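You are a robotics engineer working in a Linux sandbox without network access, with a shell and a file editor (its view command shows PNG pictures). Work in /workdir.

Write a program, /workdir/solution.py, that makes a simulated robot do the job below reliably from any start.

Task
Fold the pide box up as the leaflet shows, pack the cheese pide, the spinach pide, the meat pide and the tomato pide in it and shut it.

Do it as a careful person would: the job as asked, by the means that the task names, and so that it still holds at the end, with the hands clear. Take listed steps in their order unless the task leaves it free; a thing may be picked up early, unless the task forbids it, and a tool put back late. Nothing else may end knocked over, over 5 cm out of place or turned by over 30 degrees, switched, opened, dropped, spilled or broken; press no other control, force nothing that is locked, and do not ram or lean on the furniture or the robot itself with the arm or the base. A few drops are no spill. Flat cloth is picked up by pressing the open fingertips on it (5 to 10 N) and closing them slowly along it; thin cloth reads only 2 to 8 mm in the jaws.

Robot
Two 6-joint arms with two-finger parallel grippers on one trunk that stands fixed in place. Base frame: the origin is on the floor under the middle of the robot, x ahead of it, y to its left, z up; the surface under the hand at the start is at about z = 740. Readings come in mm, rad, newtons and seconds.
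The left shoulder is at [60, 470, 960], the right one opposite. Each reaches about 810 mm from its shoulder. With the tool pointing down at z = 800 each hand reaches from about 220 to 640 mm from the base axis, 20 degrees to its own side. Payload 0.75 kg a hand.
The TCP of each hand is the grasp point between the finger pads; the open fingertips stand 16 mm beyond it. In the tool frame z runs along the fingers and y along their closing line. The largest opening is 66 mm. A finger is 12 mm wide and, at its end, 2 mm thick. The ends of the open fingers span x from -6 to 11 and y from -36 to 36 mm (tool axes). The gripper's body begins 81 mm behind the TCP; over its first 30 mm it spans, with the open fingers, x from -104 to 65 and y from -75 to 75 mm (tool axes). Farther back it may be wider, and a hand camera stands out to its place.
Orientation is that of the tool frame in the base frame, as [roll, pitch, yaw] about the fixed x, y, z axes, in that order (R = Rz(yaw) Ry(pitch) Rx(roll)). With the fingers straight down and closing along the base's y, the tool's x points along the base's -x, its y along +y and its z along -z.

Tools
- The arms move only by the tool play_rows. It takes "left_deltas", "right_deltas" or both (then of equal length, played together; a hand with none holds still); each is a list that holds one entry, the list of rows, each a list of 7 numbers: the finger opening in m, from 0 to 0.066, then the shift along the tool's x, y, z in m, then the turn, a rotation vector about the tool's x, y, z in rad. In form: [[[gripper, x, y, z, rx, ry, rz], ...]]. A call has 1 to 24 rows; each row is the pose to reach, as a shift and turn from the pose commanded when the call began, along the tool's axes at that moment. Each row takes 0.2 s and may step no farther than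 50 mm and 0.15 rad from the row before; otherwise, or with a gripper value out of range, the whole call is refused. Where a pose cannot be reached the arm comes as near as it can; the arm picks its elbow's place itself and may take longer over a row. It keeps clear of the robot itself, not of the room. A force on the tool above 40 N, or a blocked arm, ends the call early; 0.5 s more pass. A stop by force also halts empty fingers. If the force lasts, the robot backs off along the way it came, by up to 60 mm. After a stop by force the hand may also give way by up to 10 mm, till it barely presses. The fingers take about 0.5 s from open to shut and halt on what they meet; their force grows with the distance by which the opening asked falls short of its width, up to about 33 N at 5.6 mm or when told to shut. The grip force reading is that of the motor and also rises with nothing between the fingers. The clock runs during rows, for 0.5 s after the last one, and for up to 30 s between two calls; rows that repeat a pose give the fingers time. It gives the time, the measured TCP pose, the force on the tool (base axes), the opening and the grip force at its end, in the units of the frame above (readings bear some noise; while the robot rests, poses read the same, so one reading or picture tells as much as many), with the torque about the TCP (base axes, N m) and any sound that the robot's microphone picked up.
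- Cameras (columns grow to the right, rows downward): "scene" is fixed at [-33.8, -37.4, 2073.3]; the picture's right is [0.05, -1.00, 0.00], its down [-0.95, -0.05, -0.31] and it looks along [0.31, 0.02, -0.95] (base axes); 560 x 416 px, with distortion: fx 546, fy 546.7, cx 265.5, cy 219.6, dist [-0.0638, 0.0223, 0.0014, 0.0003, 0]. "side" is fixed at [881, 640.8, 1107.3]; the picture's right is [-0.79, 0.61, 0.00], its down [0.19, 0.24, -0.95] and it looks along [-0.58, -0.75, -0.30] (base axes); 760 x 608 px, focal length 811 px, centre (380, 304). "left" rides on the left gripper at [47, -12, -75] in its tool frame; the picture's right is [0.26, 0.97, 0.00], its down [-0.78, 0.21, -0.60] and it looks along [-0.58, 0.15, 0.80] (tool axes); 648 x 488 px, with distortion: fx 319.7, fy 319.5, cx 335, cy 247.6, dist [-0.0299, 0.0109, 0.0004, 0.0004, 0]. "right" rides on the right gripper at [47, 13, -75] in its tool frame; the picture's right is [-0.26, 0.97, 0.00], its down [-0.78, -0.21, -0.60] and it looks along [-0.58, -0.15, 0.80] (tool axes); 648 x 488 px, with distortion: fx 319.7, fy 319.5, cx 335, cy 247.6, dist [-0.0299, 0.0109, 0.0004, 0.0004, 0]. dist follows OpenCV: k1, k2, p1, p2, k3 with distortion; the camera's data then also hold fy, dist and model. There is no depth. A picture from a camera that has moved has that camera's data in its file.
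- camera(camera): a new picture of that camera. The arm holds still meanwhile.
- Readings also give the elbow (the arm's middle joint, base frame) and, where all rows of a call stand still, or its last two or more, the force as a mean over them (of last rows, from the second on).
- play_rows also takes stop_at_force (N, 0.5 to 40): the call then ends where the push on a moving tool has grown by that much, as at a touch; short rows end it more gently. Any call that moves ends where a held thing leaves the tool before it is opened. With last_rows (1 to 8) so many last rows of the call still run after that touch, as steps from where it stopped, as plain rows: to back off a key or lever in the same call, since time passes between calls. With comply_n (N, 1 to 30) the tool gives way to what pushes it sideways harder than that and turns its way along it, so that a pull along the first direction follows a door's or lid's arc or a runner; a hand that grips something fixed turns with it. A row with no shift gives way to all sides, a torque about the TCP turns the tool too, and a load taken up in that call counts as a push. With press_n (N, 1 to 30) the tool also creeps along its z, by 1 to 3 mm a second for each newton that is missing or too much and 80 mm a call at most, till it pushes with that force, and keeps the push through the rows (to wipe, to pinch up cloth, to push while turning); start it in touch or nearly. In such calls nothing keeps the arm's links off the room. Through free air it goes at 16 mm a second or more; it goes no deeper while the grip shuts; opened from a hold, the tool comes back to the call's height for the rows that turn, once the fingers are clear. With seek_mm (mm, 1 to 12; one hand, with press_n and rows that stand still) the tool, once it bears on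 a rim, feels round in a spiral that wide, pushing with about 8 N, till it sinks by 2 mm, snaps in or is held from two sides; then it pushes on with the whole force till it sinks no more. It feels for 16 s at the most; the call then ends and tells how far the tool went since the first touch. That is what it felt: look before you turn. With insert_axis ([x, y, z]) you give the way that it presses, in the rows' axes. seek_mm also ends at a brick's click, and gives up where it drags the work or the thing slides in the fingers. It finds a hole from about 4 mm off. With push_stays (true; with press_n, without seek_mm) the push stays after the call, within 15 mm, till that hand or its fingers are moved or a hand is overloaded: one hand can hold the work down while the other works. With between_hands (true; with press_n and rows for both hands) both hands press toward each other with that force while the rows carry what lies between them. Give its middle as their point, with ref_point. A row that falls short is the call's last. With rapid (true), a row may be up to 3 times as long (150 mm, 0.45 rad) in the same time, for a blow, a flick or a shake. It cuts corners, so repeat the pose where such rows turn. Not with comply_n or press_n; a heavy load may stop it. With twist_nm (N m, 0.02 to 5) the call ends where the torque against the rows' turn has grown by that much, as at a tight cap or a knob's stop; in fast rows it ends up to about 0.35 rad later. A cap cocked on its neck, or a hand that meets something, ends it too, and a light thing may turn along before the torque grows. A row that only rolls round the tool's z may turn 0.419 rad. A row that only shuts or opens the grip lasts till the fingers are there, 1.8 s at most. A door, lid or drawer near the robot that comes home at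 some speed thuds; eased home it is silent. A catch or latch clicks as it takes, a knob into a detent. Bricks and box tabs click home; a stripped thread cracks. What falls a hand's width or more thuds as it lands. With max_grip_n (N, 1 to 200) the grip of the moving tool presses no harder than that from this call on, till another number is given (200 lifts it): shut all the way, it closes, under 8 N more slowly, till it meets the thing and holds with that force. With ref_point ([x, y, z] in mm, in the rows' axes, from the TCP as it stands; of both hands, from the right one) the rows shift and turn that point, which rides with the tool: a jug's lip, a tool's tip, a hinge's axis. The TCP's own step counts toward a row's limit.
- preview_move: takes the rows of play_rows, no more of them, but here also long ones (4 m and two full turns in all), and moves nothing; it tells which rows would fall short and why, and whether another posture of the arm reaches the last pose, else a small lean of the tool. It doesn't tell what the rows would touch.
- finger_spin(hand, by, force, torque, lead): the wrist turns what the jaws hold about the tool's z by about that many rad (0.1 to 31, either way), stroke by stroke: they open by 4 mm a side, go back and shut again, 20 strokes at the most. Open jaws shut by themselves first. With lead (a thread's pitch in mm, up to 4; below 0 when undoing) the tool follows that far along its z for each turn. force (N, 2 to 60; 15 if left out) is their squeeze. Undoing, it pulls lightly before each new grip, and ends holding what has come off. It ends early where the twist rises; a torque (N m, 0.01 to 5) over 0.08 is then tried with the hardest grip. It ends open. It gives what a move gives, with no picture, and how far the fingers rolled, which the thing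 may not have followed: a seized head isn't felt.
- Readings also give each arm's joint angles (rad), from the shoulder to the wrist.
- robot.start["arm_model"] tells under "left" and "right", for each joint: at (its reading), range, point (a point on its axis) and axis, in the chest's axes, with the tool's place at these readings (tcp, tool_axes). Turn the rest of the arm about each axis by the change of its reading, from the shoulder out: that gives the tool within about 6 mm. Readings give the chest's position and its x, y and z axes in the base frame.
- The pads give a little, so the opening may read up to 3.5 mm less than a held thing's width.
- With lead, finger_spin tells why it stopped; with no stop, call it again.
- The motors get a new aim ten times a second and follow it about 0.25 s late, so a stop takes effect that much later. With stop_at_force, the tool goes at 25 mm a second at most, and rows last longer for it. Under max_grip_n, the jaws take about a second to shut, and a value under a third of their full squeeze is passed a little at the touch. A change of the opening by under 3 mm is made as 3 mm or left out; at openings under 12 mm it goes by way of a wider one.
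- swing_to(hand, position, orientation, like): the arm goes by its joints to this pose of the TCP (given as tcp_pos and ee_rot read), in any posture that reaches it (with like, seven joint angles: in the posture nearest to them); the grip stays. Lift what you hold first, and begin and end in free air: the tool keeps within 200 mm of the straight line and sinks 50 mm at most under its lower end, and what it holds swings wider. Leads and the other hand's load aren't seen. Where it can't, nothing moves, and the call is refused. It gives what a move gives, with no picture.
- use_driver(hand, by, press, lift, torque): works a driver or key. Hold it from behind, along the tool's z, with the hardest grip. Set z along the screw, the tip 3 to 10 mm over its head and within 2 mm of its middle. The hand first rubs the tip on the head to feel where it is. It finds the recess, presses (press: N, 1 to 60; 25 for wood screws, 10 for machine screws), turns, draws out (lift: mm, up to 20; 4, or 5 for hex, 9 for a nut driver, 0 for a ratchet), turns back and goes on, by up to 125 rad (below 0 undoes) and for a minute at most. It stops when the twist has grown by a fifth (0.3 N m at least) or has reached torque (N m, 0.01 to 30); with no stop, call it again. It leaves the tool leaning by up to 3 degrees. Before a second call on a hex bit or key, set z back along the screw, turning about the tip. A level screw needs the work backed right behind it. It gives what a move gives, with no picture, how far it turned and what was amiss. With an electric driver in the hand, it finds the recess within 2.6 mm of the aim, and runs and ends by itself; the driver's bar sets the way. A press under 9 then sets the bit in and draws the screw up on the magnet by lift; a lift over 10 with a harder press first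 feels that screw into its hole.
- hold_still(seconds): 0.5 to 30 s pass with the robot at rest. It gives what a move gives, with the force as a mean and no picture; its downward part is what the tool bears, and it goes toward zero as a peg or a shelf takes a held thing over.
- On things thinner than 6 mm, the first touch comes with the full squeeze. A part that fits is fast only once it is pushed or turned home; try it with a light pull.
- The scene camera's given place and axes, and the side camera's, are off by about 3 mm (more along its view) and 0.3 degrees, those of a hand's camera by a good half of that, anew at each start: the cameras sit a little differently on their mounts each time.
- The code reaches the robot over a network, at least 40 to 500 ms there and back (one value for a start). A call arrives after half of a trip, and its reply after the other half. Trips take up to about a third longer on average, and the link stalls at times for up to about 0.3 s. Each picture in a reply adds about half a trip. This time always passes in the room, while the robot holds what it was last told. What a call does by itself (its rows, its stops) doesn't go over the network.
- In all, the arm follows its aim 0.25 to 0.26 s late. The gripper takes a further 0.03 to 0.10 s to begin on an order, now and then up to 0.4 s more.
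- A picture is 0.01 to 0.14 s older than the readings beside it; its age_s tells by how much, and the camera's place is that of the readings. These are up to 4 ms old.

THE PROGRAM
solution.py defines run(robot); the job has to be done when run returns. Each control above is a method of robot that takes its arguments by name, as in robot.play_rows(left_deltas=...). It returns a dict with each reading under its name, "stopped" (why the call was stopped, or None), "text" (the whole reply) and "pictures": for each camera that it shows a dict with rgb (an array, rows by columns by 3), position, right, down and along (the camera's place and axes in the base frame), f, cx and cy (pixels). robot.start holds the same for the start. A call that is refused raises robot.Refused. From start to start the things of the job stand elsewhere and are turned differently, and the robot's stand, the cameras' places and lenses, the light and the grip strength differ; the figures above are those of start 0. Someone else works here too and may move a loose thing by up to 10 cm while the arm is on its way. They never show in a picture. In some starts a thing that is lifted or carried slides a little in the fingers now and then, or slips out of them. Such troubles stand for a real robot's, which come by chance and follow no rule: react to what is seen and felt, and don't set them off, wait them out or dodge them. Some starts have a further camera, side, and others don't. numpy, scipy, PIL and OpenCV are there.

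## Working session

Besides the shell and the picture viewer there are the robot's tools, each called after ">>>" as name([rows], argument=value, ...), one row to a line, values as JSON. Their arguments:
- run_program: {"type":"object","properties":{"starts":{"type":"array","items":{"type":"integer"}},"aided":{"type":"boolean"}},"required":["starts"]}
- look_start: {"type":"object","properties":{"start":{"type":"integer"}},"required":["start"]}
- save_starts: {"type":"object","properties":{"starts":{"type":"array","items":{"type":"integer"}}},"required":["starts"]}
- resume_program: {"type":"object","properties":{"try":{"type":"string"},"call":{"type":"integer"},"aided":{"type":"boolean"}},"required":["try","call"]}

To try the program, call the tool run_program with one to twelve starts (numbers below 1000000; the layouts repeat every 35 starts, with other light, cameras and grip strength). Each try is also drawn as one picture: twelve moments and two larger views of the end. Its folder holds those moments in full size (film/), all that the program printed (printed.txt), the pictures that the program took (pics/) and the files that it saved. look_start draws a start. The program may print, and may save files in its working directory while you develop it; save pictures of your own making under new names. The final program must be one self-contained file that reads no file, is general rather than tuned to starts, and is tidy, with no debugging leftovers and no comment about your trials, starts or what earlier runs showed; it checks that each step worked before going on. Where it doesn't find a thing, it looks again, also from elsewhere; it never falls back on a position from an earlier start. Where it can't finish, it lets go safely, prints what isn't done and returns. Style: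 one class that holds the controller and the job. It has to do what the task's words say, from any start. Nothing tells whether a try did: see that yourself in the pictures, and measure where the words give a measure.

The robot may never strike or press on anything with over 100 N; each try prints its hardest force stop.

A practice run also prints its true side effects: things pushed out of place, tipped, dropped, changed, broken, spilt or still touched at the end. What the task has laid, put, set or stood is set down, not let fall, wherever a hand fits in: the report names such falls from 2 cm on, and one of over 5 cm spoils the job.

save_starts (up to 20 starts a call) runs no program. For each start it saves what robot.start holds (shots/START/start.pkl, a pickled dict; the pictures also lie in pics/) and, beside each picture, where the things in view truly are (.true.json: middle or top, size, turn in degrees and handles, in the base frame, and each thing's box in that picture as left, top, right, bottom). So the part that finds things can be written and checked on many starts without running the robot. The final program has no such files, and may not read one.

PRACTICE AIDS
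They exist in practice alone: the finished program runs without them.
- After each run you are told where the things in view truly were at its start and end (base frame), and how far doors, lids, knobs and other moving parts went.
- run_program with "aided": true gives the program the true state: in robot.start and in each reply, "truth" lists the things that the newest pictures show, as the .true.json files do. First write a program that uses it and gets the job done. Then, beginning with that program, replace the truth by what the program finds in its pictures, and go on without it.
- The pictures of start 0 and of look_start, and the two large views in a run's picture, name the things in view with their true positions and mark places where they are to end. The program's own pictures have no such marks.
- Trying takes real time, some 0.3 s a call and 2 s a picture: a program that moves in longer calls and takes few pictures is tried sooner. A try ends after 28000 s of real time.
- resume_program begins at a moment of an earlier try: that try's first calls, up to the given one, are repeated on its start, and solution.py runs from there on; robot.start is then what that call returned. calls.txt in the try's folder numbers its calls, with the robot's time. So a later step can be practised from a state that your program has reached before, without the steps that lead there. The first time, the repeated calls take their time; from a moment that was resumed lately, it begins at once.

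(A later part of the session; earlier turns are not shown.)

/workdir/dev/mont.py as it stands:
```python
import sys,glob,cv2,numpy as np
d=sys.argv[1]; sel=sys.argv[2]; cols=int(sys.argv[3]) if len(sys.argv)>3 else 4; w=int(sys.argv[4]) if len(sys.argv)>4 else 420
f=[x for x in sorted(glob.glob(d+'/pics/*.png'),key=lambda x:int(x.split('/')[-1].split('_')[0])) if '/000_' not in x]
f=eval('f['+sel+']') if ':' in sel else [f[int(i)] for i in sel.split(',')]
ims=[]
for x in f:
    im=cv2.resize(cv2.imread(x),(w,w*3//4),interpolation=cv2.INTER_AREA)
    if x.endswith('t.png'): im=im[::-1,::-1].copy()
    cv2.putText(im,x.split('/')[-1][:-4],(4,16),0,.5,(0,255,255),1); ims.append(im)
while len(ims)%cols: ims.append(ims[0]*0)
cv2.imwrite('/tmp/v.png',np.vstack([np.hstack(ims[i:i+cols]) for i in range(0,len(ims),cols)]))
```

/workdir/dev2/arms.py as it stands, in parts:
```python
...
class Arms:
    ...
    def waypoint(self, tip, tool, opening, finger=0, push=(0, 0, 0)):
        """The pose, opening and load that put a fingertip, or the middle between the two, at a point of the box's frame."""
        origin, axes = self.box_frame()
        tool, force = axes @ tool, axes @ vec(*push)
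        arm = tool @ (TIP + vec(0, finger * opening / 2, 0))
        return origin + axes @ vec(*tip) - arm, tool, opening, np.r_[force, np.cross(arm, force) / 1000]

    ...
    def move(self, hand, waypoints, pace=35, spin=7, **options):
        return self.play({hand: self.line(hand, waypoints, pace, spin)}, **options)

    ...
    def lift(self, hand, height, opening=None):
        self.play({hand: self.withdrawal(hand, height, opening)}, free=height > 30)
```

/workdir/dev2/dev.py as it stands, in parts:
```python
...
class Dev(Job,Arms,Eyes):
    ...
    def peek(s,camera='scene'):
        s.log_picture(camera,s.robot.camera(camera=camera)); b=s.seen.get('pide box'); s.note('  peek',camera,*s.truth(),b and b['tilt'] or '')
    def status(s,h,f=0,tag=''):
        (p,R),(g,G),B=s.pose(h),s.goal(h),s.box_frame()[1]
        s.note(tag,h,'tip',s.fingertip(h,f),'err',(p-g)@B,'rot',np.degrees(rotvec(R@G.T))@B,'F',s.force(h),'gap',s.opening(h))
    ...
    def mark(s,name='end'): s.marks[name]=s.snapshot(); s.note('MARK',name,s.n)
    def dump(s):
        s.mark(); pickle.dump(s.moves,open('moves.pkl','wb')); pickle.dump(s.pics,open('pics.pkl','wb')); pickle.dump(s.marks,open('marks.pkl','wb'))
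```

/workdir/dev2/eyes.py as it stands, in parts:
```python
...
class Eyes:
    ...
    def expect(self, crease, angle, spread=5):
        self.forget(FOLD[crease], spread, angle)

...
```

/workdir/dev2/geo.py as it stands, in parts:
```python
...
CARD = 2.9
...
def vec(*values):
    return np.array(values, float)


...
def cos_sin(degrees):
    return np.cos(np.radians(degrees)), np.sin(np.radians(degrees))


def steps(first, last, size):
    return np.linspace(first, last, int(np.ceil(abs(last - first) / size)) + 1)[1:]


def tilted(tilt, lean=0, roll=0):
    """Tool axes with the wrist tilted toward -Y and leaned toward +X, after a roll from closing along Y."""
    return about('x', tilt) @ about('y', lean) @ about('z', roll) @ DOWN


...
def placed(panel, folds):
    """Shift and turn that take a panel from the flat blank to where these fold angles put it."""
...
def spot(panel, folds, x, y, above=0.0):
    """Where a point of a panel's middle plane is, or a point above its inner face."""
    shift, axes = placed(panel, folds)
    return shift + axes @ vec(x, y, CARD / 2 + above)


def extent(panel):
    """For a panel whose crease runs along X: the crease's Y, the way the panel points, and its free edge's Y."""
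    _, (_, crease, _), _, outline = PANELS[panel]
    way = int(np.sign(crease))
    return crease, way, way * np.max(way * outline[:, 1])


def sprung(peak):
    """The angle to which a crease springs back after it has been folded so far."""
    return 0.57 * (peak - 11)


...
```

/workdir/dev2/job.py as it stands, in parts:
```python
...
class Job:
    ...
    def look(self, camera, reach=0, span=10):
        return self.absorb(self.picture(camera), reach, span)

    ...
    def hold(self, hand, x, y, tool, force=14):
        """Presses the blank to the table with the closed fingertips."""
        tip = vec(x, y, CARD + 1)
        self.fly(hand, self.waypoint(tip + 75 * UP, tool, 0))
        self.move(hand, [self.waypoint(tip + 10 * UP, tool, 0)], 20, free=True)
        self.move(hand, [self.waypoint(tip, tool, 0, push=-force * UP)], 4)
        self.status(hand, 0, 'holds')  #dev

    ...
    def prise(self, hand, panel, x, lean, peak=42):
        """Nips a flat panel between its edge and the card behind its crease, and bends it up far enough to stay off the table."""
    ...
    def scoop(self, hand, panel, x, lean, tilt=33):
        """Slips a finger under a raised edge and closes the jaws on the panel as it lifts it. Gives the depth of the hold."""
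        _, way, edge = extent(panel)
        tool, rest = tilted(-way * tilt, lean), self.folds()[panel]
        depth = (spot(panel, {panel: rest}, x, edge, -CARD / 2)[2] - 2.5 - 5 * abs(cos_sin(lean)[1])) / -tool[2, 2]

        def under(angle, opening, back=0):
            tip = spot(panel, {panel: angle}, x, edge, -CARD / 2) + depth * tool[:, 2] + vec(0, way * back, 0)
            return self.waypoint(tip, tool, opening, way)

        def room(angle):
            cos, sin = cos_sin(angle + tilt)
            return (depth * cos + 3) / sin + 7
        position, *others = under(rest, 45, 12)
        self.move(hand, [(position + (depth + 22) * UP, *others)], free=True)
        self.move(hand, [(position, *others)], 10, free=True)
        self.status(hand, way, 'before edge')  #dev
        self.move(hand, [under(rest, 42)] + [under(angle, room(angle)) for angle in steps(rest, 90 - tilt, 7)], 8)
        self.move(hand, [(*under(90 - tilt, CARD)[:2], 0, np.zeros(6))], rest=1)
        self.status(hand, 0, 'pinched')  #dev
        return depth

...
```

```bash
cd /workdir; cat dev2/dev.py; cat dev2/dry.py; cat dev2/o.sh; cat dev2/mont.py; ls tries | tail -5
```

```text
"""Development harness: logging, marks, dry runs."""
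import pickle, copy, time, os, traceback
from geo import *
from arms import Arms
from eyes import Eyes
from job import Job
np.set_printoptions(precision=1,suppress=True,linewidth=220)
TRUE={n:'pide box '+n.replace('near','left').replace('far','right').replace('wing','lid wing').replace('flap','lid flap') for n in CREASES}
SHORT={n:''.join(w[0] for w in n.split()) for n in CREASES}|{'front wall':'FW','wall top':'WT','inner wall':'IW','back wall':'BW','lid':'LID','flap':'FLAP'}
def true_box(seen):
    folds={n:seen[t]['now'] for n,t in TRUE.items() if t in seen}
    P=[(spot(n,folds,*(PANELS[n][3].min(0)+PANELS[n][3].max(0))/2)[:2],seen[t]['centre'][:2]) for n,t in TRUE.items() if t in seen and (PANELS[n][0]=='base' or PANELS[n][0] in folds) and 'wing' not in n and 'inner' not in n]
    if 'pide box' in seen: P.append(((0,0),seen['pide box']['centre'][:2]))
    if len(P)<4: return (vec(*seen['pide box']['centre'][:2],seen['pide box']['yaw']) if 'pide box' in seen else None),folds
    A,B=(np.array(x,float) for x in zip(*P)); H=(A-A.mean(0)).T@(B-B.mean(0)); y=np.degrees(np.arctan2(H[0,1]-H[1,0],H[0,0]+H[1,1]))
    return vec(*(B.mean(0)-about('z',y)[:2,:2]@A.mean(0)),y),folds
class Dev(Job,Arms,Eyes):
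    KEEP=('robot','out','marks','pics','debug','moves')
    def __init__(s,robot,resume=None):
        s.out=open('out.txt','w',buffering=1); s.marks={}; s.pics=[]; s.moves=[]; s.n=0; s.seen={}; s.flags={}; s.robot=robot
        if resume:
            s.__dict__.update(pickle.load(open(f'/workdir/runs/{resume[0]}/marks.pkl','rb'))[resume[1]])
        else: Job.__init__(s,robot)
    def note(s,*a): print(f'[{s.n} {s.reply["time_s"]:.0f}s]',*a,file=s.out)
    def log_call(s):
        s.n+=1; r=s.reply
        extra=[l for l in r['text'].split('\n') if not l.split(':')[0] in r and 'allow a turn' not in l and 'stops so far' not in l]
        if extra or r['stopped']: s.note('   !!',r['stopped'],extra)
    def log_picture(s,camera,reply):
        s.n+=1; s.seen={t['name']:t for t in (reply.get('truth') or [])}
        s.pics.append(dict(camera=camera,n=s.n,picture=reply['pictures'][camera],seen=s.seen,vars=s.snapshot()))
    def log_move(s,h,moved,free):
        s.moves.append(dict(n=s.n,hand=h,aim=s.aim[h].copy(),q=s.joints(h),trend=s.trend[h].copy(),trim=s.trim[h].copy(),moved=moved,free=free,load=s.load[h].copy(),cmd=inverse(h,*s.command[h]),wrench=np.r_[s.reply[h+'_wrist_force'],s.reply[h+'_torque']]))
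    def truth(s):
        box,folds=true_box(s.seen); return box,{SHORT[n]:round(a) for n,a in folds.items() if abs(a)>1.5}
    def log_fit(s,p,state,doubt,found,missed,good):
        box,folds=s.truth(); c=p['camera']; d=''
        if c in HANDS:
            def rel(st): P,R=forward(c,p['joints']+s.error(c,st)); o,B=s.box_frame(st); return B.T@(P+R@TIP-o)
            d=f'tip {rel(state)} moved {rel(state)-rel(s.state)}'
        s.note('  see',c,'ok' if good else 'BAD',f'{found.sum()}/{missed.sum()}',d,'box',state[BOX],'' if box is None else f'err {state[BOX]-box}',{SHORT[n]:round(a) for n,a in s.folds(state).items() if abs(a)>1.5} or '',folds or '')
        px,f,m,_=s.debug; im=p['rgb'].copy()
        for u,ff,mm in zip(px,f,m): cv2.circle(im,tuple(np.rint(u).astype(int)),2,(0,0,255) if ff else (255,0,0) if mm else (255,255,0),-1)
        cv2.imwrite(f'fit_{s.n:03d}_{c}.jpg',im[:,:,::-1])
    def peek(s,camera='scene'):
        s.log_picture(camera,s.robot.camera(camera=camera)); b=s.seen.get('pide box'); s.note('  peek',camera,*s.truth(),b and b['tilt'] or '')
    def status(s,h,f=0,tag=''):
        (p,R),(g,G),B=s.pose(h),s.goal(h),s.box_frame()[1]
        s.note(tag,h,'tip',s.fingertip(h,f),'err',(p-g)@B,'rot',np.degrees(rotvec(R@G.T))@B,'F',s.force(h),'gap',s.opening(h))
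    def check(s,h,q,g):
        a=s.aim[h]; bad=[]
        if min(q[2],a[2])<.72: bad.append(f'reach {q[2]:.2f}')
        if abs(a[3])>2.8 or abs(a[5])>2.9 or not .25<a[4]<2.1 or a[1]>1.2: bad.append(f'joints {np.round(a,2).tolist()}')
        P,R=s.goal(h)
        G=np.array([[x*(1-t)+X*t,y*(g/2+2+20*t),16-62*t] for t in np.linspace(0,1,8) for x,X in ((-1,-27),(10,21)) for y in (-1,1)]+[[x,y,z] for x in (-104,-55) for y in (-22,22) for z in (-98,-135)]+[[x,y,z] for x in (45,65) for y in (-24,24) for z in (-76,-95)]+[[x,y,z] for x in (-30,14) for y in (-max(52,42+g/2),max(52,42+g/2)) for z in (-70,-105)])@R.T+P
        d=np.hypot(np.clip(G[:,0]-178,0,None),np.clip(G[:,2]-838,0,None)).min()
        if d<10: bad.append(f'stand {d:.0f}')
        if G[32:,2].min()<752: bad.append(f'table {G[32:,2].min()-740:.0f}')
        def balls(k):
            P,R=s.goal(k); return [(P+R@c,r) for c,r in gripper_balls(s.asked[k])]+[(P-R[:,2]*z,36) for z in (115,150,200)]
        d=min(np.linalg.norm(c-C)-r-R for c,r in balls('left') for C,R in balls('right'))
        if d<15: bad.append(f'hands {d:.0f}')
        for b in bad:
            k=(s.n,h,b.split()[0])
            if k not in s.flags: s.flags[k]=b; s.note('   CHECK',h,b,'line',[f.lineno for f in traceback.extract_stack() if f.filename.endswith('job.py')])
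    def snapshot(s): return copy.deepcopy({k:v for k,v in s.__dict__.items() if k not in s.KEEP and k!='reply'}|{'reply':{k:v for k,v in s.reply.items() if k!='pictures'}})
    def mark(s,name='end'): s.marks[name]=s.snapshot(); s.note('MARK',name,s.n)
    def dump(s):
        s.mark(); pickle.dump(s.moves,open('moves.pkl','wb')); pickle.dump(s.pics,open('pics.pkl','wb')); pickle.dump(s.marks,open('marks.pkl','wb'))
"""Runs solution.py against an ideal robot, to catch unreachable poses and typos."""
import sys,runpy,os,pickle
sys.path[:0]=['/workdir/dev2','/workdir/dev']; import dev,util; from geo import *
os.makedirs('/tmp/dry',exist_ok=True); os.chdir('/tmp/dry'); D=dev.Dev
S=int(sys.argv[1]) if len(sys.argv)>1 else 25
def send(s,rows,options):
    for h in rows[0]:
        s.command[h]=rows[-1][h][:2]; q=s.aim[h]; P,R=forward(h,q); j=q*JOINT_SIGN[h]
        s.reply.update({h+'_joint angles':[j[0],j[1],0,*j[2:]],h+'_tcp_pos':P,h+'_ee_rot':Rotation.from_matrix(R).as_euler('xyz'),h+'_finger_gap':max(s.asked[h],2.5)})
    s.n+=1; s.reply['time_s']+=.9+.2*len(rows); return True
def find(s): c,y=util.boxpose(util.truth(S)); s.state[BOX]=[*c,y]; return True
D.send=send; D.find_blank=find; D.picture=lambda s,c:{'camera':c}; D.absorb=lambda s,*a,**k:True; D.sight_fingers=D.peek=D.status=D.learn=lambda *a,**k:None
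D.dump=lambda s:print('time',s.reply['time_s'],'calls',s.n)
class Rb: start=pickle.load(open(f'/workdir/shots/{S}/start.pkl','rb'))
try: runpy.run_path('/workdir/solution.py')['run'](Rb())
finally: os.system('grep -E "CHECK|MARK" out.txt')
#!/bin/bash
# o.sh START [pattern]: the last run's log
d=$(ls -d /workdir/runs/*_start$1 | tail -1); echo $d; grep -E "${2:-.}" $d/out.txt | sed "s/  */ /g; s/\[ /[/g; s/'//g; s/; the commanded pose is now the measured one//" | cut -c1-${3:-190}
import sys,glob,cv2,numpy as np
d=sys.argv[1]; ns=sys.argv[2].split(','); cols=int(sys.argv[3]) if len(sys.argv)>3 else 3; w=int(sys.argv[4]) if len(sys.argv)>4 else 520
ims=[]
for n in ns:
    f=glob.glob(f'{d}/fit_{int(n):03d}_*.jpg') or [x for x in glob.glob(f'{d}/pics/*.png') if int(x.split('/')[-1].split('_')[0])==int(n)]
    for x in f[:1]:
        im=cv2.resize(cv2.imread(x),(w,w*3//4),interpolation=cv2.INTER_AREA)
        if x[:-4].endswith('t'): im=im[::-1,::-1].copy()
        cv2.putText(im,x.split('/')[-1][:-4],(4,16),0,.5,(0,255,255),1); ims.append(im)
while len(ims)%cols: ims.append(ims[0]*0)
cv2.imwrite('/tmp/v.png',np.vstack([np.hstack(ims[i:i+cols]) for i in range(0,len(ims),cols)]))ls: cannot access 'tries': No such file or directory
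```

```bash
cd /workdir; ls runs | tail -8; ls runs/034_start25 runs/034_start25/film; dev2/o.sh 25 | tail -40; cat dev/exp.py | head -120
```

```text
029_start25
030_start25
031_start25
032_start25
033_start25
033_start4
034_start25
034_start4
runs/034_start25:
calls.txt
film
film.png
fit_000_scene.jpg
fit_012_left.jpg
fit_012_right.jpg
fit_014_left.jpg
fit_015_right.jpg
fit_019_scene.jpg
fit_020_left.jpg
fit_021_right.jpg
fit_023_scene.jpg
fit_024_left.jpg
fit_025_right.jpg
fit_031_right.jpg
fit_033_right.jpg
fit_043_right.jpg
fit_057_left.jpg
fit_058_right.jpg
fit_060_left.jpg
fit_061_right.jpg
fit_065_scene.jpg
fit_066_left.jpg
fit_067_right.jpg
fit_073_right.jpg
fit_075_right.jpg
fit_083_right.jpg
fit_097_left.jpg
fit_098_right.jpg
marks.pkl
moves.pkl
out.txt
pics
pics.pkl
printed.txt
solution.py

runs/034_start25/film:
00_0s.png
01_14s.png
02_35s.png
03_38s.png
04_49s.png
05_69s.png
06_83s.png
07_103s.png
08_113s.png
09_129s.png
10_154s.png
11_165s.png
[49 79s] peek right [305. -91.1 3.5] {fs: 82, ffe: 56} 
[50 83s] wall 136 right tip [97.5 -139.3 13.2] err [-1.1 0.1 -0.4] rot [-0.2 0.6 0. ] F [-2.1 -0.6 0.2] gap 2.3
[51 83s] peek right [305.4 -90.8 3.9] {fs: 133} 
[53 91s] ear 162 right tip [96.6 -35.3 20.5] err [0.7 -5.5 -0.3] rot [-0.7 0.3 0.9] F [-8.2 -11.2 3.4] gap 2.3
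[54 91s] peek right [305.7 -90.8 3.9] {fs: 79, ffe: 159} 
[57 98s] see left BAD 32/14 tip [-46.7 24.9 74.1] moved [1.9 2.1 -0.5] box [305.5 -95.5 2.8] err [-0.2 -5. -1.1] {fs: 65, ffe: 85} {fs: 70, ffe: 84}
[58 98s] see right ok 40/5 tip [66.8 -82.8 86.8] moved [0.8 0.7 -0.4] box [307.3 -92.8 2.7] err [1.6 -2.2 -1.3] {fs: 70, ffe: 84} {fs: 70, ffe: 84}
[58 98s] MARK folded far side 58
[60 100s] see left ok 53/0 tip [20.7 184.1 84.2] moved [-0. 0.3 -0.6] box [307.2 -92.9 2.7] err [1.5 -2.3 -1.2] {fs: 71, ffe: 84} {fs: 70, ffe: 84}
[61 100s] see right ok 64/1 tip [20.4 -78.1 84.6] moved [-0.1 0.6 0.1] box [307.4 -93.2 2.7] err [1.7 -2.6 -1.3] {fs: 70, ffe: 84} {fs: 70, ffe: 84}
[63 104s] pressing left tip [19.8 216. 3.7] err [-0.4 1. 0.8] rot [0. -0. -0.3] F [-0.3 2.4 10.6] gap 65.8
[63 104s] pressing right tip [16.7 -111.9 2.1] err [-2.8 -2. -1. ] rot [-0.1 0.7 -0.4] F [-5.1 -7.6 14.6] gap 65.8
[64 106s] dragged left tip [19.5 217.9 3.4] err [-0.4 2.2 -0.5] rot [0. 0.1 -0.5] F [-6. 3.3 7.8] gap 65.3
[64 106s] dragged right tip [17.3 -111.8 2.3] err [0.6 -0.3 0. ] rot [-0.1 -0.1 -0.2] F [-8. -5.2 9.1] gap 65.1
[65 106s] see scene ok 199/0 box [343. -81. 4.4] err [2.2 -3.6 -1.3] {fs: 70, ffe: 84} {fs: 69, ffe: 84}
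[66 106s] see left ok 46/4 tip [21.9 189. 15. ] moved [-0.6 0.5 0.5] box [343.1 -81.3 4.4] err [2.3 -4. -1.3] {fs: 70, ffe: 84} {fs: 69, ffe: 84}
[67 106s] see right ok 32/0 tip [20.6 -78.5 14.1] moved [-0.1 1. 1. ] box [343. -81.6 4.3] err [2. -4.3 -1.4] {fs: 70, ffe: 84} {fs: 69, ffe: 84}
[68 110s] MARK shoved near side 68
[71 115s] holds left tip [51.9 21.2 4.5] err [-0.1 -0.8 0.6] rot [-0.1 -0.3 -0.2] F [-3.2 1.9 19.3] gap 0.0
[73 116s] see right ok 80/0 tip [-131.2 -118.6 74.3] moved [-1.5 0.4 -0.5] box [343.6 -81.5 4.6] err [2.1 -3.7 -1. ] {fs: 70, ffe: 84} {fs: 69, ffe: 84}
[75 118s] see right ok 64/0 tip [-130.4 -118.9 30. ] moved [-0.1 0.2 -0.2] box [343.7 -81.6 4.7] err [1.9 -3.7 -1. ] {fs: 70, ffe: 84} {fs: 69, ffe: 84}
[76 120s] settle right [0. -0.9 -0.7]
[77 121s] on table right tip [-130.1 -149.1 1.3] err [0.8 0.2 -0.3] rot [0.1 -0.3 -0.1] F [0.5 -0.6 3.6] gap 61.6
[78 123s] at edge right tip [-130.9 -142.6 1.3] err [0.2 -1.5 -0.6] rot [-0.4 0.4 -0.1] F [-2.5 -9.1 2.9] gap 62.8
[79 125s] squeezed right tip [-130.9 -82.6 3.3] err [-0.1 -0.7 -0.8] rot [-0. -0.1 -0.2] F [1.7 2.8 14.5] gap 59.3
[80 129s] peak right tip [-131.2 -81.5 3.7] err [-0.5 0.6 -1.5] rot [-0.3 -0.4 -0. ] F [-3.1 -1.8 14.8] gap 57.0
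[83 133s] see right ok 67/0 tip [-128.5 -113.9 38.4] moved [-0.2 -1.1 -0.5] box [344.3 -81.6 4.3] err [2.1 -3.6 -1.1] {nfe: 13, fs: 70, ffe: 84} {nfe: 14, fs: 69, ffe: 84}
[83 133s] MARK prised near side 83
[85 138s] before edge right tip [-140.6 -147. 4.9] err [-0.6 0. 0.8] rot [0.3 -0.2 0.2] F [-2.1 -0.5 0.1] gap 45.1
[87 142s] pinched right tip [-141.2 -111.4 41. ] err [-1.2 -0.6 -0.1] rot [0. 0. -0.1] F [0.2 -3.4 4.8] gap 2.1
[88 146s] wall 85 right tip [-70.6 -113.8 21.6] err [-0.9 -0.3 -0.1] rot [0.1 0.1 -0.1] F [-6.5 -1.1 2.4] gap 2.3
[89 146s] peek right [343.8 -77.6 5.2] {ns: 81, nfe: 54, fs: 69, ffe: 84} 
[90 150s] wall 136 right tip [-99.4 -137.4 11.2] err [0.2 -1.3 -1.6] rot [0.1 -0.4 0.1] F [-1.9 -1.3 1. ] gap 2.3
[91 150s] peek right [344.2 -78.1 5.6] {ns: 133, fs: 69, ffe: 84} 
[93 158s] ear 162 right tip [-95.2 -34.4 18.1] err [1.6 -1.7 -1.5] rot [-0.2 -0.4 -0.4] F [4. 5.7 -3.8] gap 2.1
[94 158s] peek right [344.1 -79.1 5.9] {ns: 81, nfe: 161, fs: 69, ffe: 84} 
[97 164s] see left ok 28/0 tip [56.6 21.4 74.5] moved [1.8 0.7 -1.4] box [342.3 -82.2 4.7] err [-1.2 -3.9 -1.3] {ns: 66, nfe: 85, fs: 71, ffe: 84} {ns: 70, nfe: 85, fs: 69, ffe: 84}
[98 164s] see right ok 59/0 tip [-63.2 -84.5 85.1] moved [-3.9 0.6 1.1] box [345.5 -81.8 4.9] err [2. -3.5 -1.1] {ns: 66, nfe: 88, fs: 71, ffe: 84} {ns: 70, nfe: 85, fs: 69, ffe: 84}
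[98 164s] MARK folded near side 98
[98 164s] MARK end 98
from core import *
from util import boxpose
OFF={25:{'left':[-49,-7,16,73,-76,108],'right':[-17,13,-17,10,45,-27]}}
TIP=np.array([[-4,0,16],[6,0,16],[-4,1.5,16],[6,1.5,16]])
class Exp(Arms):
    def __init__(s,robot,start=25,resume=None):
        super().__init__(robot)
        if resume: return s.resume(*resume)
        s.off={h:np.array(OFF[start][h])/1000 for h in HANDS}; s.dz={h:0. for h in HANDS}
        s.setbox()
    def setbox(s):
        o,y=boxpose(s.truth) if not any(abs(t.get('now',0))>1 for t in s.truth.values()) else (s.truth['pide box']['centre'][:2],s.truth['pide box']['yaw'])
        s.o=vec(*o,740); s.B=Rz(y)
    def tool(s,h,tip,R,f=0,g=0,F=(0,0,0),low=True):
        """TCP pose in the base frame for the pad tip of finger f (box frame); with low, tip z is that of its lowest corner."""
        loc=vec(1,f*g/2,16); p=np.array(tip,float)-R@loc
        if low:
            c=np.vstack([(TIP*[1,k,1]+[0,k*g/2,0]) for k in ((f,) if f else (-1,1))]); p[2]=tip[2]-(c@R.T)[:,2].min()
        F=s.B@np.array(F,float)
        return s.o+s.B@p+[0,0,s.dz[h]],s.B@R,g,np.r_[F,np.cross(s.B@R@loc/1000,F)]
    def tip(s,h,f=0):
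        p,R=s.pose(h); return s.B.T@(p+R@vec(1,f*s.r[h+'_finger_gap']/2,16)-s.o)-[0,0,s.dz[h]]
    def to(s,h,pts,v=35,w=7,**kw): return s.play({h:s.line(h,pts,v,w)},**kw)
    def fly(s,h,pt): s.play({h:s.jline(h,*pt)})
    def st(s,h,f=0,tag=''):
        s.say(tag,h,'tip',s.tip(h,f),'err',s.B.T@(s.pose(h)[0]-s.goal(h)[0]),'F',s.B.T@s.force(h),'gap',s.r[h+'_finger_gap'],s.r[h+'_grasp_force'])
    def press(s,h,tip,R,f=0,g=0,force=6,keep=0):
        tip=np.array(tip,float)
        s.to(h,[s.tool(h,tip+[0,0,14],R,f,g),s.tool(h,tip+[0,0,8],R,f,g)],v=20); s.st(h,f,'above'); d=-3.; F0=s.force(h)[2]
        while True:
            d+=3
            s.to(h,[s.tool(h,tip-[0,0,d],R,f,g)],v=5,learn=False); s.st(h,f,'press')
            if s.force(h)[2]-F0>force or d>14: break
        s.dz[h]+=s.pose(h)[0][2]-s.tool(h,tip,R,f,g)[0][2]; s.say('dz',s.dz[h])
        if keep: s.to(h,[s.tool(h,tip,R,f,g,(0,0,-keep))],learn=False); s.st(h,f,'keep')
        else: s.aim[h]=s.true_ik(h,*s.tool(h,tip,R,f,g)[:2]); s.load[h]=vec(0,0,-6)
    def drag(s,spots,o,yaw,F=8,v=8):
        """spots: hand -> (tip, R, f, g) in the box frame; the hands already press there."""
        o0,y0=s.o.copy(),np.degrees(np.arctan2(s.B[1,0],s.B[0,0])); n=int(np.ceil(max(np.linalg.norm(vec(*o,740)-o0),abs(yaw-y0)*3)/v)); P={h:[] for h in spots}
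        for t in np.arange(1,n+1)/n:
            s.o=o0+(vec(*o,740)-o0)*t; s.B=Rz(y0+(yaw-y0)*t)
            for h,sp in spots.items():
                p,R,g,f=s.tool(h,*sp,F=(0,0,-F)); P[h].append((s.true_ik(h,p,R),g,f))
        s.play(P,learn=False)
    def up(s,h,d=40): s.to(h,[(s.goal(h)[0],None,None),(s.goal(h)[0]+[0,0,d],None,None)],v=20)
    def pin(s,h,panel,ang,xy,R,g,F=(0,0,0),z=0):
        """TCP at a point of a panel, orientation given in the panel's flat frame."""
        t,M=place(panel,ang); return s.o+s.B@(t+M@vec(*xy,1.45+z))+[0,0,s.dz[h]],s.B@M@R,g,s.B@np.array(F,float)
HINGE={'right side':(None,111.5,0,(0,-1,0)),'left side':(None,-111.5,0,(0,1,0)),
 'right front ear':('right side',0,-83.1,(-1,0,0)),'left front ear':('left side',0,-83.1,(-1,0,0)),
 'right back ear':('right side',0,83.3,(1,0,0)),'left back ear':('left side',0,83.3,(1,0,0)),
 'front wall':(None,0,-86.5,(-1,0,0)),'wall top':('front wall',0,-134.4,(-1,0,0)),'inner wall':('wall top',0,-141.2,(-1,0,0)),
 'back wall':(None,0,86.7,(1,0,0)),'lid':('back wall',0,134.7,(1,0,0)),'lid flap':('lid',0,297.7,(1,0,0)),
 'right lid wing':('lid',107,0,(0,-1,0)),'left lid wing':('lid',-107,0,(0,1,0))}
def place(n,ang):
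    if n is None: return np.zeros(3),np.eye(3)
    par,x,y,ax=HINGE[n]; t,M=place(par,ang); R=turn(np.radians(ang.get(n,0))*vec(*ax)); c=vec(x,y,1.45)
    return t+M@(c-R@c),M@R
def at(n,ang,x,y,z=0):
    t,M=place(n,ang); return t+M@vec(x,y,1.45+z)
def frame(y,b):
    y=np.array(y,float); b=np.array(b,float); z=-(b-(b@y)*y); z/=np.linalg.norm(z); return np.c_[np.cross(y,z),y,z]
def pinch(a,h,panel,ang,xy,b,g,back=7,F=(0,0,0),flip=1):
    """Jaws round a panel: the point `back` mm behind the tips at xy of the panel."""
    t,M=place(panel,ang); R=frame(flip*M[:,2],b); return a.tool(h,t+M@vec(*xy,1.45)+R[:,2]*back,R,0,g,F,low=False)
from util import LOC
def refit(a,c='scene',tag=''):
    a.angles(c,tag)
    if DRY: return
    ang={n[9:]:t['now'] for n,t in a.truth.items() if 'now' in t}; a.ang=ang
    P=[(at(n,ang,*l)[:2],a.seen['pide box '+n]['centre'][:2]) for n,l in LOC.items() if 'pide box '+n in a.seen]
    if 'pide box inside' in a.seen: P.append(((0,1.5),a.seen['pide box inside'].get('top',a.seen['pide box inside'].get('centre'))[:2]))
    if 'pide box' in a.seen: P.append(((0,0),a.seen['pide box']['centre'][:2]))
    A,B=(np.array(x,float) for x in zip(*P)); H=(A-A.mean(0)).T@(B-B.mean(0)); y=np.arctan2(H[0,1]-H[1,0],H[0,0]+H[1,1])
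    a.B=rz(y); a.o=vec(*(B.mean(0)-a.B[:2,:2]@A.mean(0)),740); a.say('   fit',a.o[:2],round(np.degrees(y),1),len(P),np.abs(A@a.B[:2,:2].T+a.o[:2]-B).max().round(1))
def after(rest,al): return rest+.61*max(0,al-rest-13.6)
def held(a,h,panel,ang,xy,Rloc,g,F=(0,0,0),dz=0):
    """Rigid grasp: tips at xy of the panel, tool orientation given in the panel's flat frame."""
    t,M=place(panel,ang); return a.tool(h,t+M@vec(*xy,1.45)+[0,0,dz],M@Rloc,0,g,F,low=False)
def steps(a0,a1,d=7): n=int(np.ceil(abs(a1-a0)/d)); return [a0+(a1-a0)*(i+1)/n for i in range(n)]
def sidewall(a,h,sx,rest=16):
    W=('left' if sx<0 else 'right')+' side'; E=W[:-4]+'front ear'; lam=10; X=sx*133
    def R(phi): return Rx(-phi)@Ry(-sx*lam)@DOWN
    def edge(al): c,s=np.cos(np.radians(al)),np.sin(np.radians(al)); return vec(X,-83.1-59.5*c-1.5*s,1.45+59.5*s-1.5*c)
    th=-33; o=(edge(rest)[2]-2.5)/np.cos(np.radians(th)); d=vec(0,np.sin(np.radians(-th)),-np.cos(np.radians(th)))
    def ride(al,back=0,g=None):
        r=np.radians(al-th); return a.tool(h,edge(al)+o*d+[0,-back,0],R(th),-1,o/np.tan(r)+3/np.sin(r)-2 if g is None else g,low=False)
    p=ride(rest,16,45)
    a.to(h,[(a.goal(h)[0]+[0,-5,18],None,66),(p[0]+[0,0,25],p[1],45)]); a.to(h,[p],v=10); a.st(h,-1,'before the ear')
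    a.to(h,[ride(rest,0,40),ride(rest)]+[ride(al) for al in steps(rest,90+th,7)]+[ride(90+th,0,0)],v=8,learn=False,hold=2); a.st(h,0,'pinched'); a.angles(h)
    xy=(X,-83.1-59.5+o)
    def loc(gam): return Rx(90)@Ry(sx*gam)@DOWN
    a.to(h,[held(a,h,E,{E:e},xy,loc(-lam),0) for e in steps(90+th,113)+steps(113,78)+steps(78,113)+steps(113,88)],learn=False)
    a.to(h,[held(a,h,E,{E:88},xy,loc(-lam),25)],learn=False,hold=1); refit(a,h,'ear set'); a.mark('ear'+W)
    b=0
    for l0,l1 in ((8,45),(-5,45),(-15,45)):
        gam=b-l0; top=min(92,gam+l1); xy=(sx*(111.5+27-gam/6),-83.1-14-gam/8)
        a.to(h,[held(a,h,E,{E:88,W:b},xy,loc(gam),20)],v=15,learn=False); a.to(h,[held(a,h,E,{E:88,W:b},xy,loc(gam),0)],learn=False); a.st(h,0,'grasp')
        a.to(h,[held(a,h,E,{E:88,W:w},xy,loc(gam),0) for w in steps(b,top)],learn=False); a.st(h,0,top); a.angles(h)
        r=after(b,top); path=[]
        if top==92:
            for k in range(2): path+=steps(top,r+10)+steps(r+10,top); r=after(r,top)
        a.to(h,[held(a,h,E,{E:88,W:w},xy,loc(gam),0) for w in path+steps(top,r+4)]+[held(a,h,E,{E:88,W:r+4},xy,loc(gam),20)],learn=False,hold=1)
        a.say('expect',r); refit(a,h); b=r if DRY else a.ang[W]
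    a.up(h,70); a.mark(W)
def cs(d): return np.cos(np.radians(d)),np.sin(np.radians(d))
def settle(peak): return min(peak,max(10,.57*(peak-11)))
class Crease:
    """A fold line: points and tool poses round it, in the box frame. `at` is the flat coordinate along the line."""
    def __init__(s,name,ang={},at=0.):
        par,x,y,ax=HINGE[name]; t,M=place(par,ang); s.w=M@vec(*ax); s.n=M[:,2]; s.u=np.cross(s.n,s.w)
        s.c=t+M@(vec(x,y,1.45)+at*np.abs(ax)); s.name=name
    def out(s,al): c,n=cs(al); return s.u*c+s.n*n
    def point(s,al,r,t=0.): return s.c+r*s.out(al)+t*s.out(al+90)
    def jaws(s,phi,lam=0.,flip=1):
        """Tool tilted phi with the fold and lam toward +w; finger `flip` is the outer one."""
        c,n=cs(lam); return frame(flip*s.out(phi),s.out(phi+90)*c+s.w*n)
def prise(a,h,C,r,lam,flip,inner=2.,top=36):
    """Pinch-up of a flat panel of length r."""
    f=-flip; tip=C.point(0,-inner,1.55); out=C.point(0,65-inner,-1.45)
```

View /workdir/start0/pics/000_side.png

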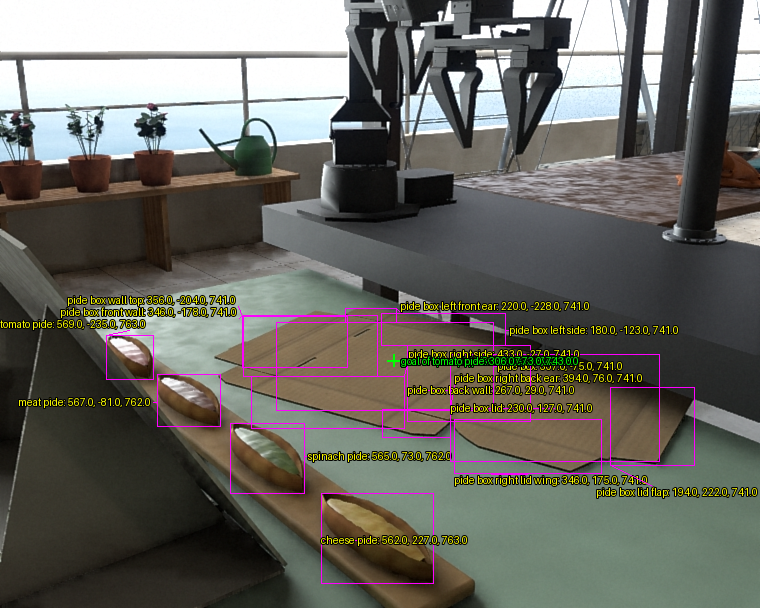

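View /workdir/runs/034_start25/film.png

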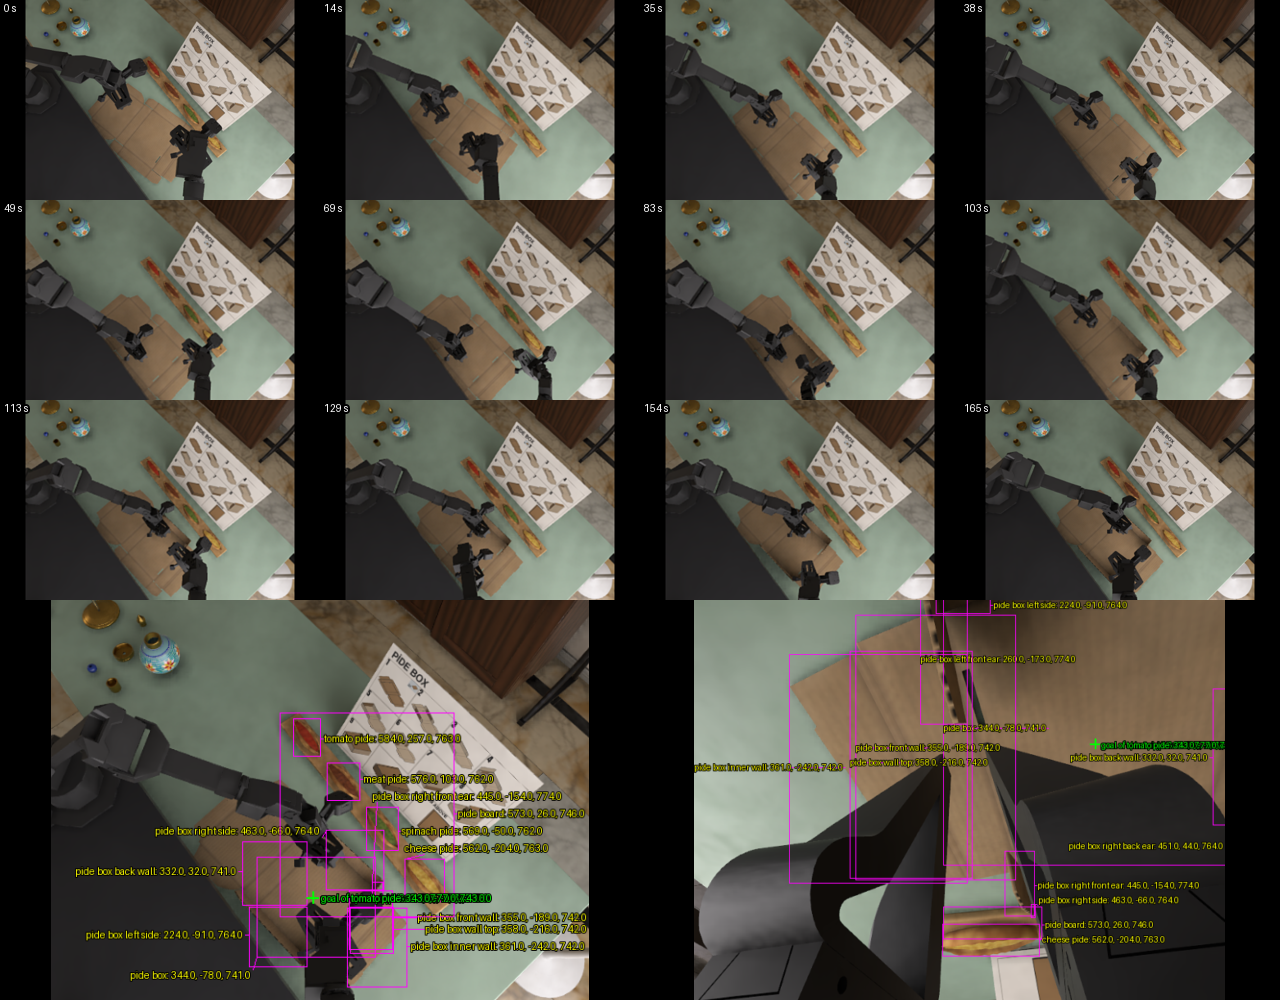

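```bash
cd /workdir; python3 - <<'E'
import pickle
p=pickle.load(open('runs/034_start25/pics.pkl','rb'))
for k,v in p[-1]['seen'].items(): print(k,v)
E
cat runs/034_start25/printed.txt | head -30
```

```text
pide box {'name': 'pide box', 'centre': [344.0, -78.0, 741.0], 'size': [223.0, 173.0, 3.0], 'yaw': 6.0, 'tilt': 0, 'foot_top_z': [740.0, 743.0]}
cheese pide {'name': 'cheese pide', 'centre': [562.0, -204.0, 763.0], 'size': [124.0, 42.0, 22.0], 'yaw': 90.0, 'tilt': 0, 'foot_top_z': [752.0, 774.0]}
pide box inside {'name': 'pide box inside', 'top': [343.0, -77.0, 743.0], 'size': [196.0, 136.0], 'yaw': 6.0}
spinach pide {'name': 'spinach pide', 'centre': [569.0, -50.0, 762.0], 'size': [124.0, 42.0, 21.0], 'yaw': 85.0, 'tilt': 0, 'foot_top_z': [752.0, 773.0]}
meat pide {'name': 'meat pide', 'centre': [576.0, 103.0, 762.0], 'size': [124.0, 42.0, 21.0], 'yaw': 89.0, 'tilt': 0, 'foot_top_z': [752.0, 773.0]}
tomato pide {'name': 'tomato pide', 'centre': [584.0, 257.0, 763.0], 'size': [124.0, 42.0, 21.0], 'yaw': 84.0, 'tilt': 0, 'foot_top_z': [752.0, 773.0]}
pide box left front ear {'name': 'pide box left front ear', 'centre': [260.0, -173.0, 774.0], 'handles': [[285.0, -173.0, 773.0]], 'moves': 'turns', 'axis': [-0.35, -0.04, 0.94], 'pivot': [233.0, -174.0, 765.0], 'now': 84.7, 'shut_open': [90.0, 0.0]}
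pide box right side {'name': 'pide box right side', 'centre': [463.0, -66.0, 764.0], 'moves': 'turns', 'axis': [0.1, -0.99, 0.0], 'pivot': [454.0, -67.0, 741.0], 'now': 69.2, 'shut_open': [90.0, 0.0]}
pide box front wall {'name': 'pide box front wall', 'centre': [355.0, -189.0, 742.0], 'moves': 'turns', 'axis': [-0.99, -0.1, 0.0], 'pivot': [353.0, -164.0, 741.0], 'now': 0.0, 'shut_open': [90.0, 0.0]}
pide box right back ear {'name': 'pide box right back ear', 'centre': [451.0, 44.0, 764.0], 'handles': [[448.0, 64.0, 760.0]], 'moves': 'turns', 'axis': [0.35, 0.04, 0.93], 'pivot': [454.0, 17.0, 765.0], 'now': -0.1, 'shut_open': [90.0, 0.0]}
pide box wall top {'name': 'pide box wall top', 'centre': [358.0, -216.0, 742.0], 'moves': 'turns', 'axis': [-0.99, -0.1, 0.0], 'pivot': [358.0, -212.0, 742.0], 'now': 0.2, 'shut_open': [90.0, 0.0]}
pide box left side {'name': 'pide box left side', 'centre': [224.0, -91.0, 764.0], 'moves': 'turns', 'axis': [-0.1, 0.99, 0.0], 'pivot': [233.0, -90.0, 741.0], 'now': 69.5, 'shut_open': [90.0, 0.0]}
pide box right front ear {'name': 'pide box right front ear', 'centre': [445.0, -154.0, 774.0], 'handles': [[423.0, -159.0, 778.0]], 'moves': 'turns', 'axis': [-0.35, -0.04, -0.93], 'pivot': [472.0, -149.0, 765.0], 'now': 84.0, 'shut_open': [90.0, 0.0]}
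pide box back wall {'name': 'pide box back wall', 'centre': [332.0, 32.0, 741.0], 'moves': 'turns', 'axis': [0.99, 0.1, 0.0], 'pivot': [334.0, 8.0, 741.0], 'now': -0.0, 'shut_open': [90.0, 0.0]}
pide box inner wall {'name': 'pide box inner wall', 'centre': [361.0, -242.0, 742.0], 'handles': [[362.0, -258.0, 742.0]], 'moves': 'turns', 'axis': [-0.99, -0.1, 0.0], 'pivot': [358.0, -219.0, 742.0], 'now': 0.0, 'shut_open': [90.0, 0.0]}
pide board {'name': 'pide board', 'centre': [573.0, 26.0, 746.0], 'size': [620.0, 62.0, 12.0], 'yaw': 87.0, 'tilt': 0, 'foot_top_z': [740.0, 752.0]}
```

```bash
cd /workdir; python3 - <<'E'
import re
p='dev2/job.py'; s=open(p).read()
s=s.replace('''        _, way, edge = extent(panel)
        tool, rest = tilted(-way * tilt, lean), self.folds()[panel]
        depth = (spot(panel, {panel: rest}, x, edge, -CARD / 2)[2] - 2.5 - 5 * abs(cos_sin(lean)[1])) / -tool[2, 2]

        def under(angle, opening, back=0):
            tip = spot(panel, {panel: angle}, x, edge, -CARD / 2) + depth * tool[:, 2] + vec(0, way * back, 0)
''','''        _, way, edge = extent(panel)
        tool, height = tilted(-way * tilt, lean), spot(panel, self.folds(), x, edge, -CARD / 2)[2]
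        rest = min(range(60), key=lambda angle: abs(spot(panel, bent(panel, angle), x, edge, -CARD / 2)[2] - height))
        depth = min(14, (height - 2.5 - 5 * abs(cos_sin(lean)[1])) / -tool[2, 2])

        def under(angle, opening, back=0):
            tip = spot(panel, bent(panel, angle), x, edge, -CARD / 2) + depth * tool[:, 2] + vec(0, way * back, 0)
''')
s+='''
    def fold_front(self):
        """Raises the front wall and rolls its inner wall over the ears till the tabs click."""
        hand, panel = 'right', 'inner wall'
        edge = extent(panel)[2]
        self.hold('left', -10, 45, tilted(-38), 20)
        self.prise(hand, panel, 0, 0, 52)
        self.expect('wall top', 8, 4)
        self.expect(panel, 8, 4)
        self.look(hand)
        self.mark('prised front')  #dev
        depth = self.scoop(hand, panel, 0, 0, 35)

        def held(angle, opening=0, back=0):
            tool = tilted(90 - angle)
            return self.waypoint(spot(panel, bent(panel, angle), 0, edge + depth) - back * tool[:, 2], tool, opening)
        self.move(hand, [held(angle) for angle in steps(55, 118, 7)])
        self.status(hand, 0, 'raised'); self.peek(hand)  #dev
        self.move(hand, [held(angle) for angle in steps(118, 66, 7)] + [held(66, 14, back) for back in (0, 0, depth + 20)])
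        self.peek(hand)  #dev
        self.mark('raised front')  #dev

    def roll_front(self):
        hand, panel = 'right', 'inner wall'
        edge = extent(panel)[2]

        def rolling(wall, hem, back=0):
            folds = hemmed(wall, hem)
            tip, tilt = spot(panel, folds, 0, edge + 11, -CARD / 2 - back), np.interp(hem, (45, 90, 140), (58, 30, -5))
            opening = (tip[1] + 88) / cos_sin(tilt)[0] if hem > 45 else 52
            push = placed(panel, folds)[1][:, 2] * np.interp(hem, (15, 45, 110, 150), (0, 4.5, 7, 0))
            return self.waypoint(tip, tilted(tilt), opening - np.interp(hem, (60, 150), (0, 2)), 1,
                                 push + vec(0, np.interp(hem, (45, 110, 150), (0, 5, 3)), 0))
        self.move(hand, [rolling(42, 15, 30), rolling(42, 15, 12)], 20, free=True)
        self.peek(hand)  #dev
        self.move(hand, [rolling(np.interp(hem, (15, 45), (42, 90)), hem) for hem in steps(12, 48, 3)], 15)
        self.status(hand, 1, 'hem 48'); self.peek(hand)  #dev
        for a, b in ((48, 90), (90, 130), (130, 170)):
            self.move(hand, [rolling(90, hem) for hem in steps(a, b, 6)])
            self.status(hand, 1, f'hem {b}'); self.peek(hand)  #dev
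        position, tool, _, load = rolling(90, 180)
        self.move(hand, [(position, tool, 0, load)], rest=2)
        self.status(hand, 1, 'squeezed'); self.peek(hand)  #dev
        self.mark('squeezed front')  #dev
        self.lift(hand, 0, 30)
        self.lift(hand, 80)
        self.peek(hand)  #dev
'''
open(p,'w').write(s)
p='dev2/geo.py'; s=open(p).read()
s=s.replace('''def sprung(peak):''','''def hemmed(wall, hem):
    """Fold angles of the front wall and of the two creases over which its inner wall rolls."""
    return {'front wall': wall, 'wall top': hem / 2, 'inner wall': hem / 2}


def bent(panel, angle):
    """Fold angles when a panel is lifted by its edge to this angle with the table."""
    wall = max(0, 0.85 * (angle - 15))
    return hemmed(wall, angle - wall) if panel == 'inner wall' else {panel: angle}


def sprung(peak):''')
open(p,'w').write(s)
E
cat > solution.py <<'E'
import sys; sys.path.insert(0,'/workdir/dev2')
from dev import *
def run(robot):
    a=Dev(robot,resume=('034_start25','folded near side'))
    try:
        a.fold_front(); a.roll_front()
    finally: a.dump()
E
python3 dev2/dry.py
```

```text
[110 186s] MARK prised front 110
[116 202s] MARK raised front 116
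[122 216s] MARK squeezed front 122
time 219.39999999999998 calls 124
```

>>> resume_program(try="034_start25", call=98, aided=true)

```text
start 25: the program ran to its end; ended at 228 s after 39 calls; force stops 0; side effects: pide box is still touched; picture: runs/035_start25/film.png
truly, at the start (base frame, mm): pide box middle [354.0, -22.0, 741.0], turned 13.0 degrees; cheese pide middle [562.0, -204.0, 763.0], turned 90.0 degrees; pide box inside top [353.0, -21.0, 743.0], turned 13.0 degrees; spinach pide middle [569.0, -50.0, 762.0], turned 85.0 degrees; meat pide middle [576.0, 103.0, 762.0], turned 89.0 degrees; tomato pide middle [584.0, 257.0, 763.0], turned 84.0 degrees; pide box wall top middle [385.0, -157.0, 741.0], turned to -0.0 degrees (shut 90.0, open 0.0); pide box inner wall middle [392.0, -183.0, 741.0], turned to -0.0 degrees (shut 90.0, open 0.0); pide box front wall middle [379.0, -130.0, 741.0], turned to -0.0 degrees (shut 90.0, open 0.0); pide box left front ear middle [248.0, -163.0, 741.0], turned to -0.0 degrees (shut 90.0, open 0.0); pide box right front ear middle [511.0, -101.0, 741.0], turned to -0.0 degrees (shut 90.0, open 0.0); pide box left side middle [222.0, -53.0, 741.0], turned to 0.0 degrees (shut 90.0, open 0.0); pide box back wall middle [328.0, 86.0, 741.0], turned to -0.0 degrees (shut 90.0, open 0.0); pide box right side middle [486.0, 9.0, 741.0], turned to 0.0 degrees (shut 90.0, open 0.0); pide box lid middle [304.0, 188.0, 741.0], turned to 0.0 degrees (shut 90.0, open 0.0); pide box right back ear middle [460.0, 116.0, 741.0], turned to 0.0 degrees (shut 90.0, open 0.0)
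truly, at the end (base frame, mm): pide box middle [346.0, -79.0, 741.0], turned 6.0 degrees; cheese pide middle [562.0, -204.0, 763.0], turned 90.0 degrees; pide box inside top [345.0, -77.0, 743.0], turned 6.0 degrees; spinach pide middle [569.0, -50.0, 762.0], turned 85.0 degrees; meat pide middle [576.0, 103.0, 762.0], turned 89.0 degrees; tomato pide middle [584.0, 257.0, 763.0], turned 84.0 degrees; pide box back wall middle [333.0, 31.0, 742.0], turned to 0.2 degrees (shut 90.0, open 0.0); pide box inner wall middle [360.0, -204.0, 808.0], turned to 19.6 degrees (shut 90.0, open 0.0); pide box wall top middle [359.0, -196.0, 782.0], turned to 1.4 degrees (shut 90.0, open 0.0); pide box front wall middle [357.0, -179.0, 761.0], turned to 52.4 degrees (shut 90.0, open 0.0); pide box right front ear middle [448.0, -154.0, 775.0], turned to 84.3 degrees (shut 90.0, open 0.0); pide box left back ear middle [213.0, 17.0, 764.0], turned to -0.1 degrees (shut 90.0, open 0.0); pide box left side middle [226.0, -92.0, 764.0], turned to 67.7 degrees (shut 90.0, open 0.0); pide box left front ear middle [262.0, -174.0, 775.0], turned to 84.7 degrees (shut 90.0, open 0.0); pide box right back ear middle [453.0, 44.0, 764.0], turned to -0.1 degrees (shut 90.0, open 0.0); pide box right side middle [466.0, -65.0, 764.0], turned to 67.5 degrees (shut 90.0, open 0.0)
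truly, parts that move: pide box wall top turns from 90 (shut) to 0 (open) degrees: -0 at the start, -3.9 to 8.1 on the way, 1.4 at the end; pide box inner wall turns from 90 (shut) to 0 (open) degrees: -0 at the start, -0 to 45.1 on the way, 19.6 at the end; pide box front wall turns from 90 (shut) to 0 (open) degrees: -0 at the start, -0.2 to 95 on the way, 52.4 at the end; pide box left front ear turns from 90 (shut) to 0 (open) degrees: -0 at the start, -0.9 to 160.7 on the way, 84.7 at the end; pide box right front ear turns from 90 (shut) to 0 (open) degrees: -0 at the start, -1.1 to 158.9 on the way, 84.3 at the end; pide box left side turns from 90 (shut) to 0 (open) degrees: 0 at the start, 0 to 133.2 on the way, 67.7 at the end; pide box back wall turns from 90 (shut) to 0 (open) degrees: -0 at the start, -0.1 to 0.2 on the way, 0.2 at the end; pide box right side turns from 90 (shut) to 0 (open) degrees: 0 at the start, 0 to 133.3 on the way, 67.5 at the end
```

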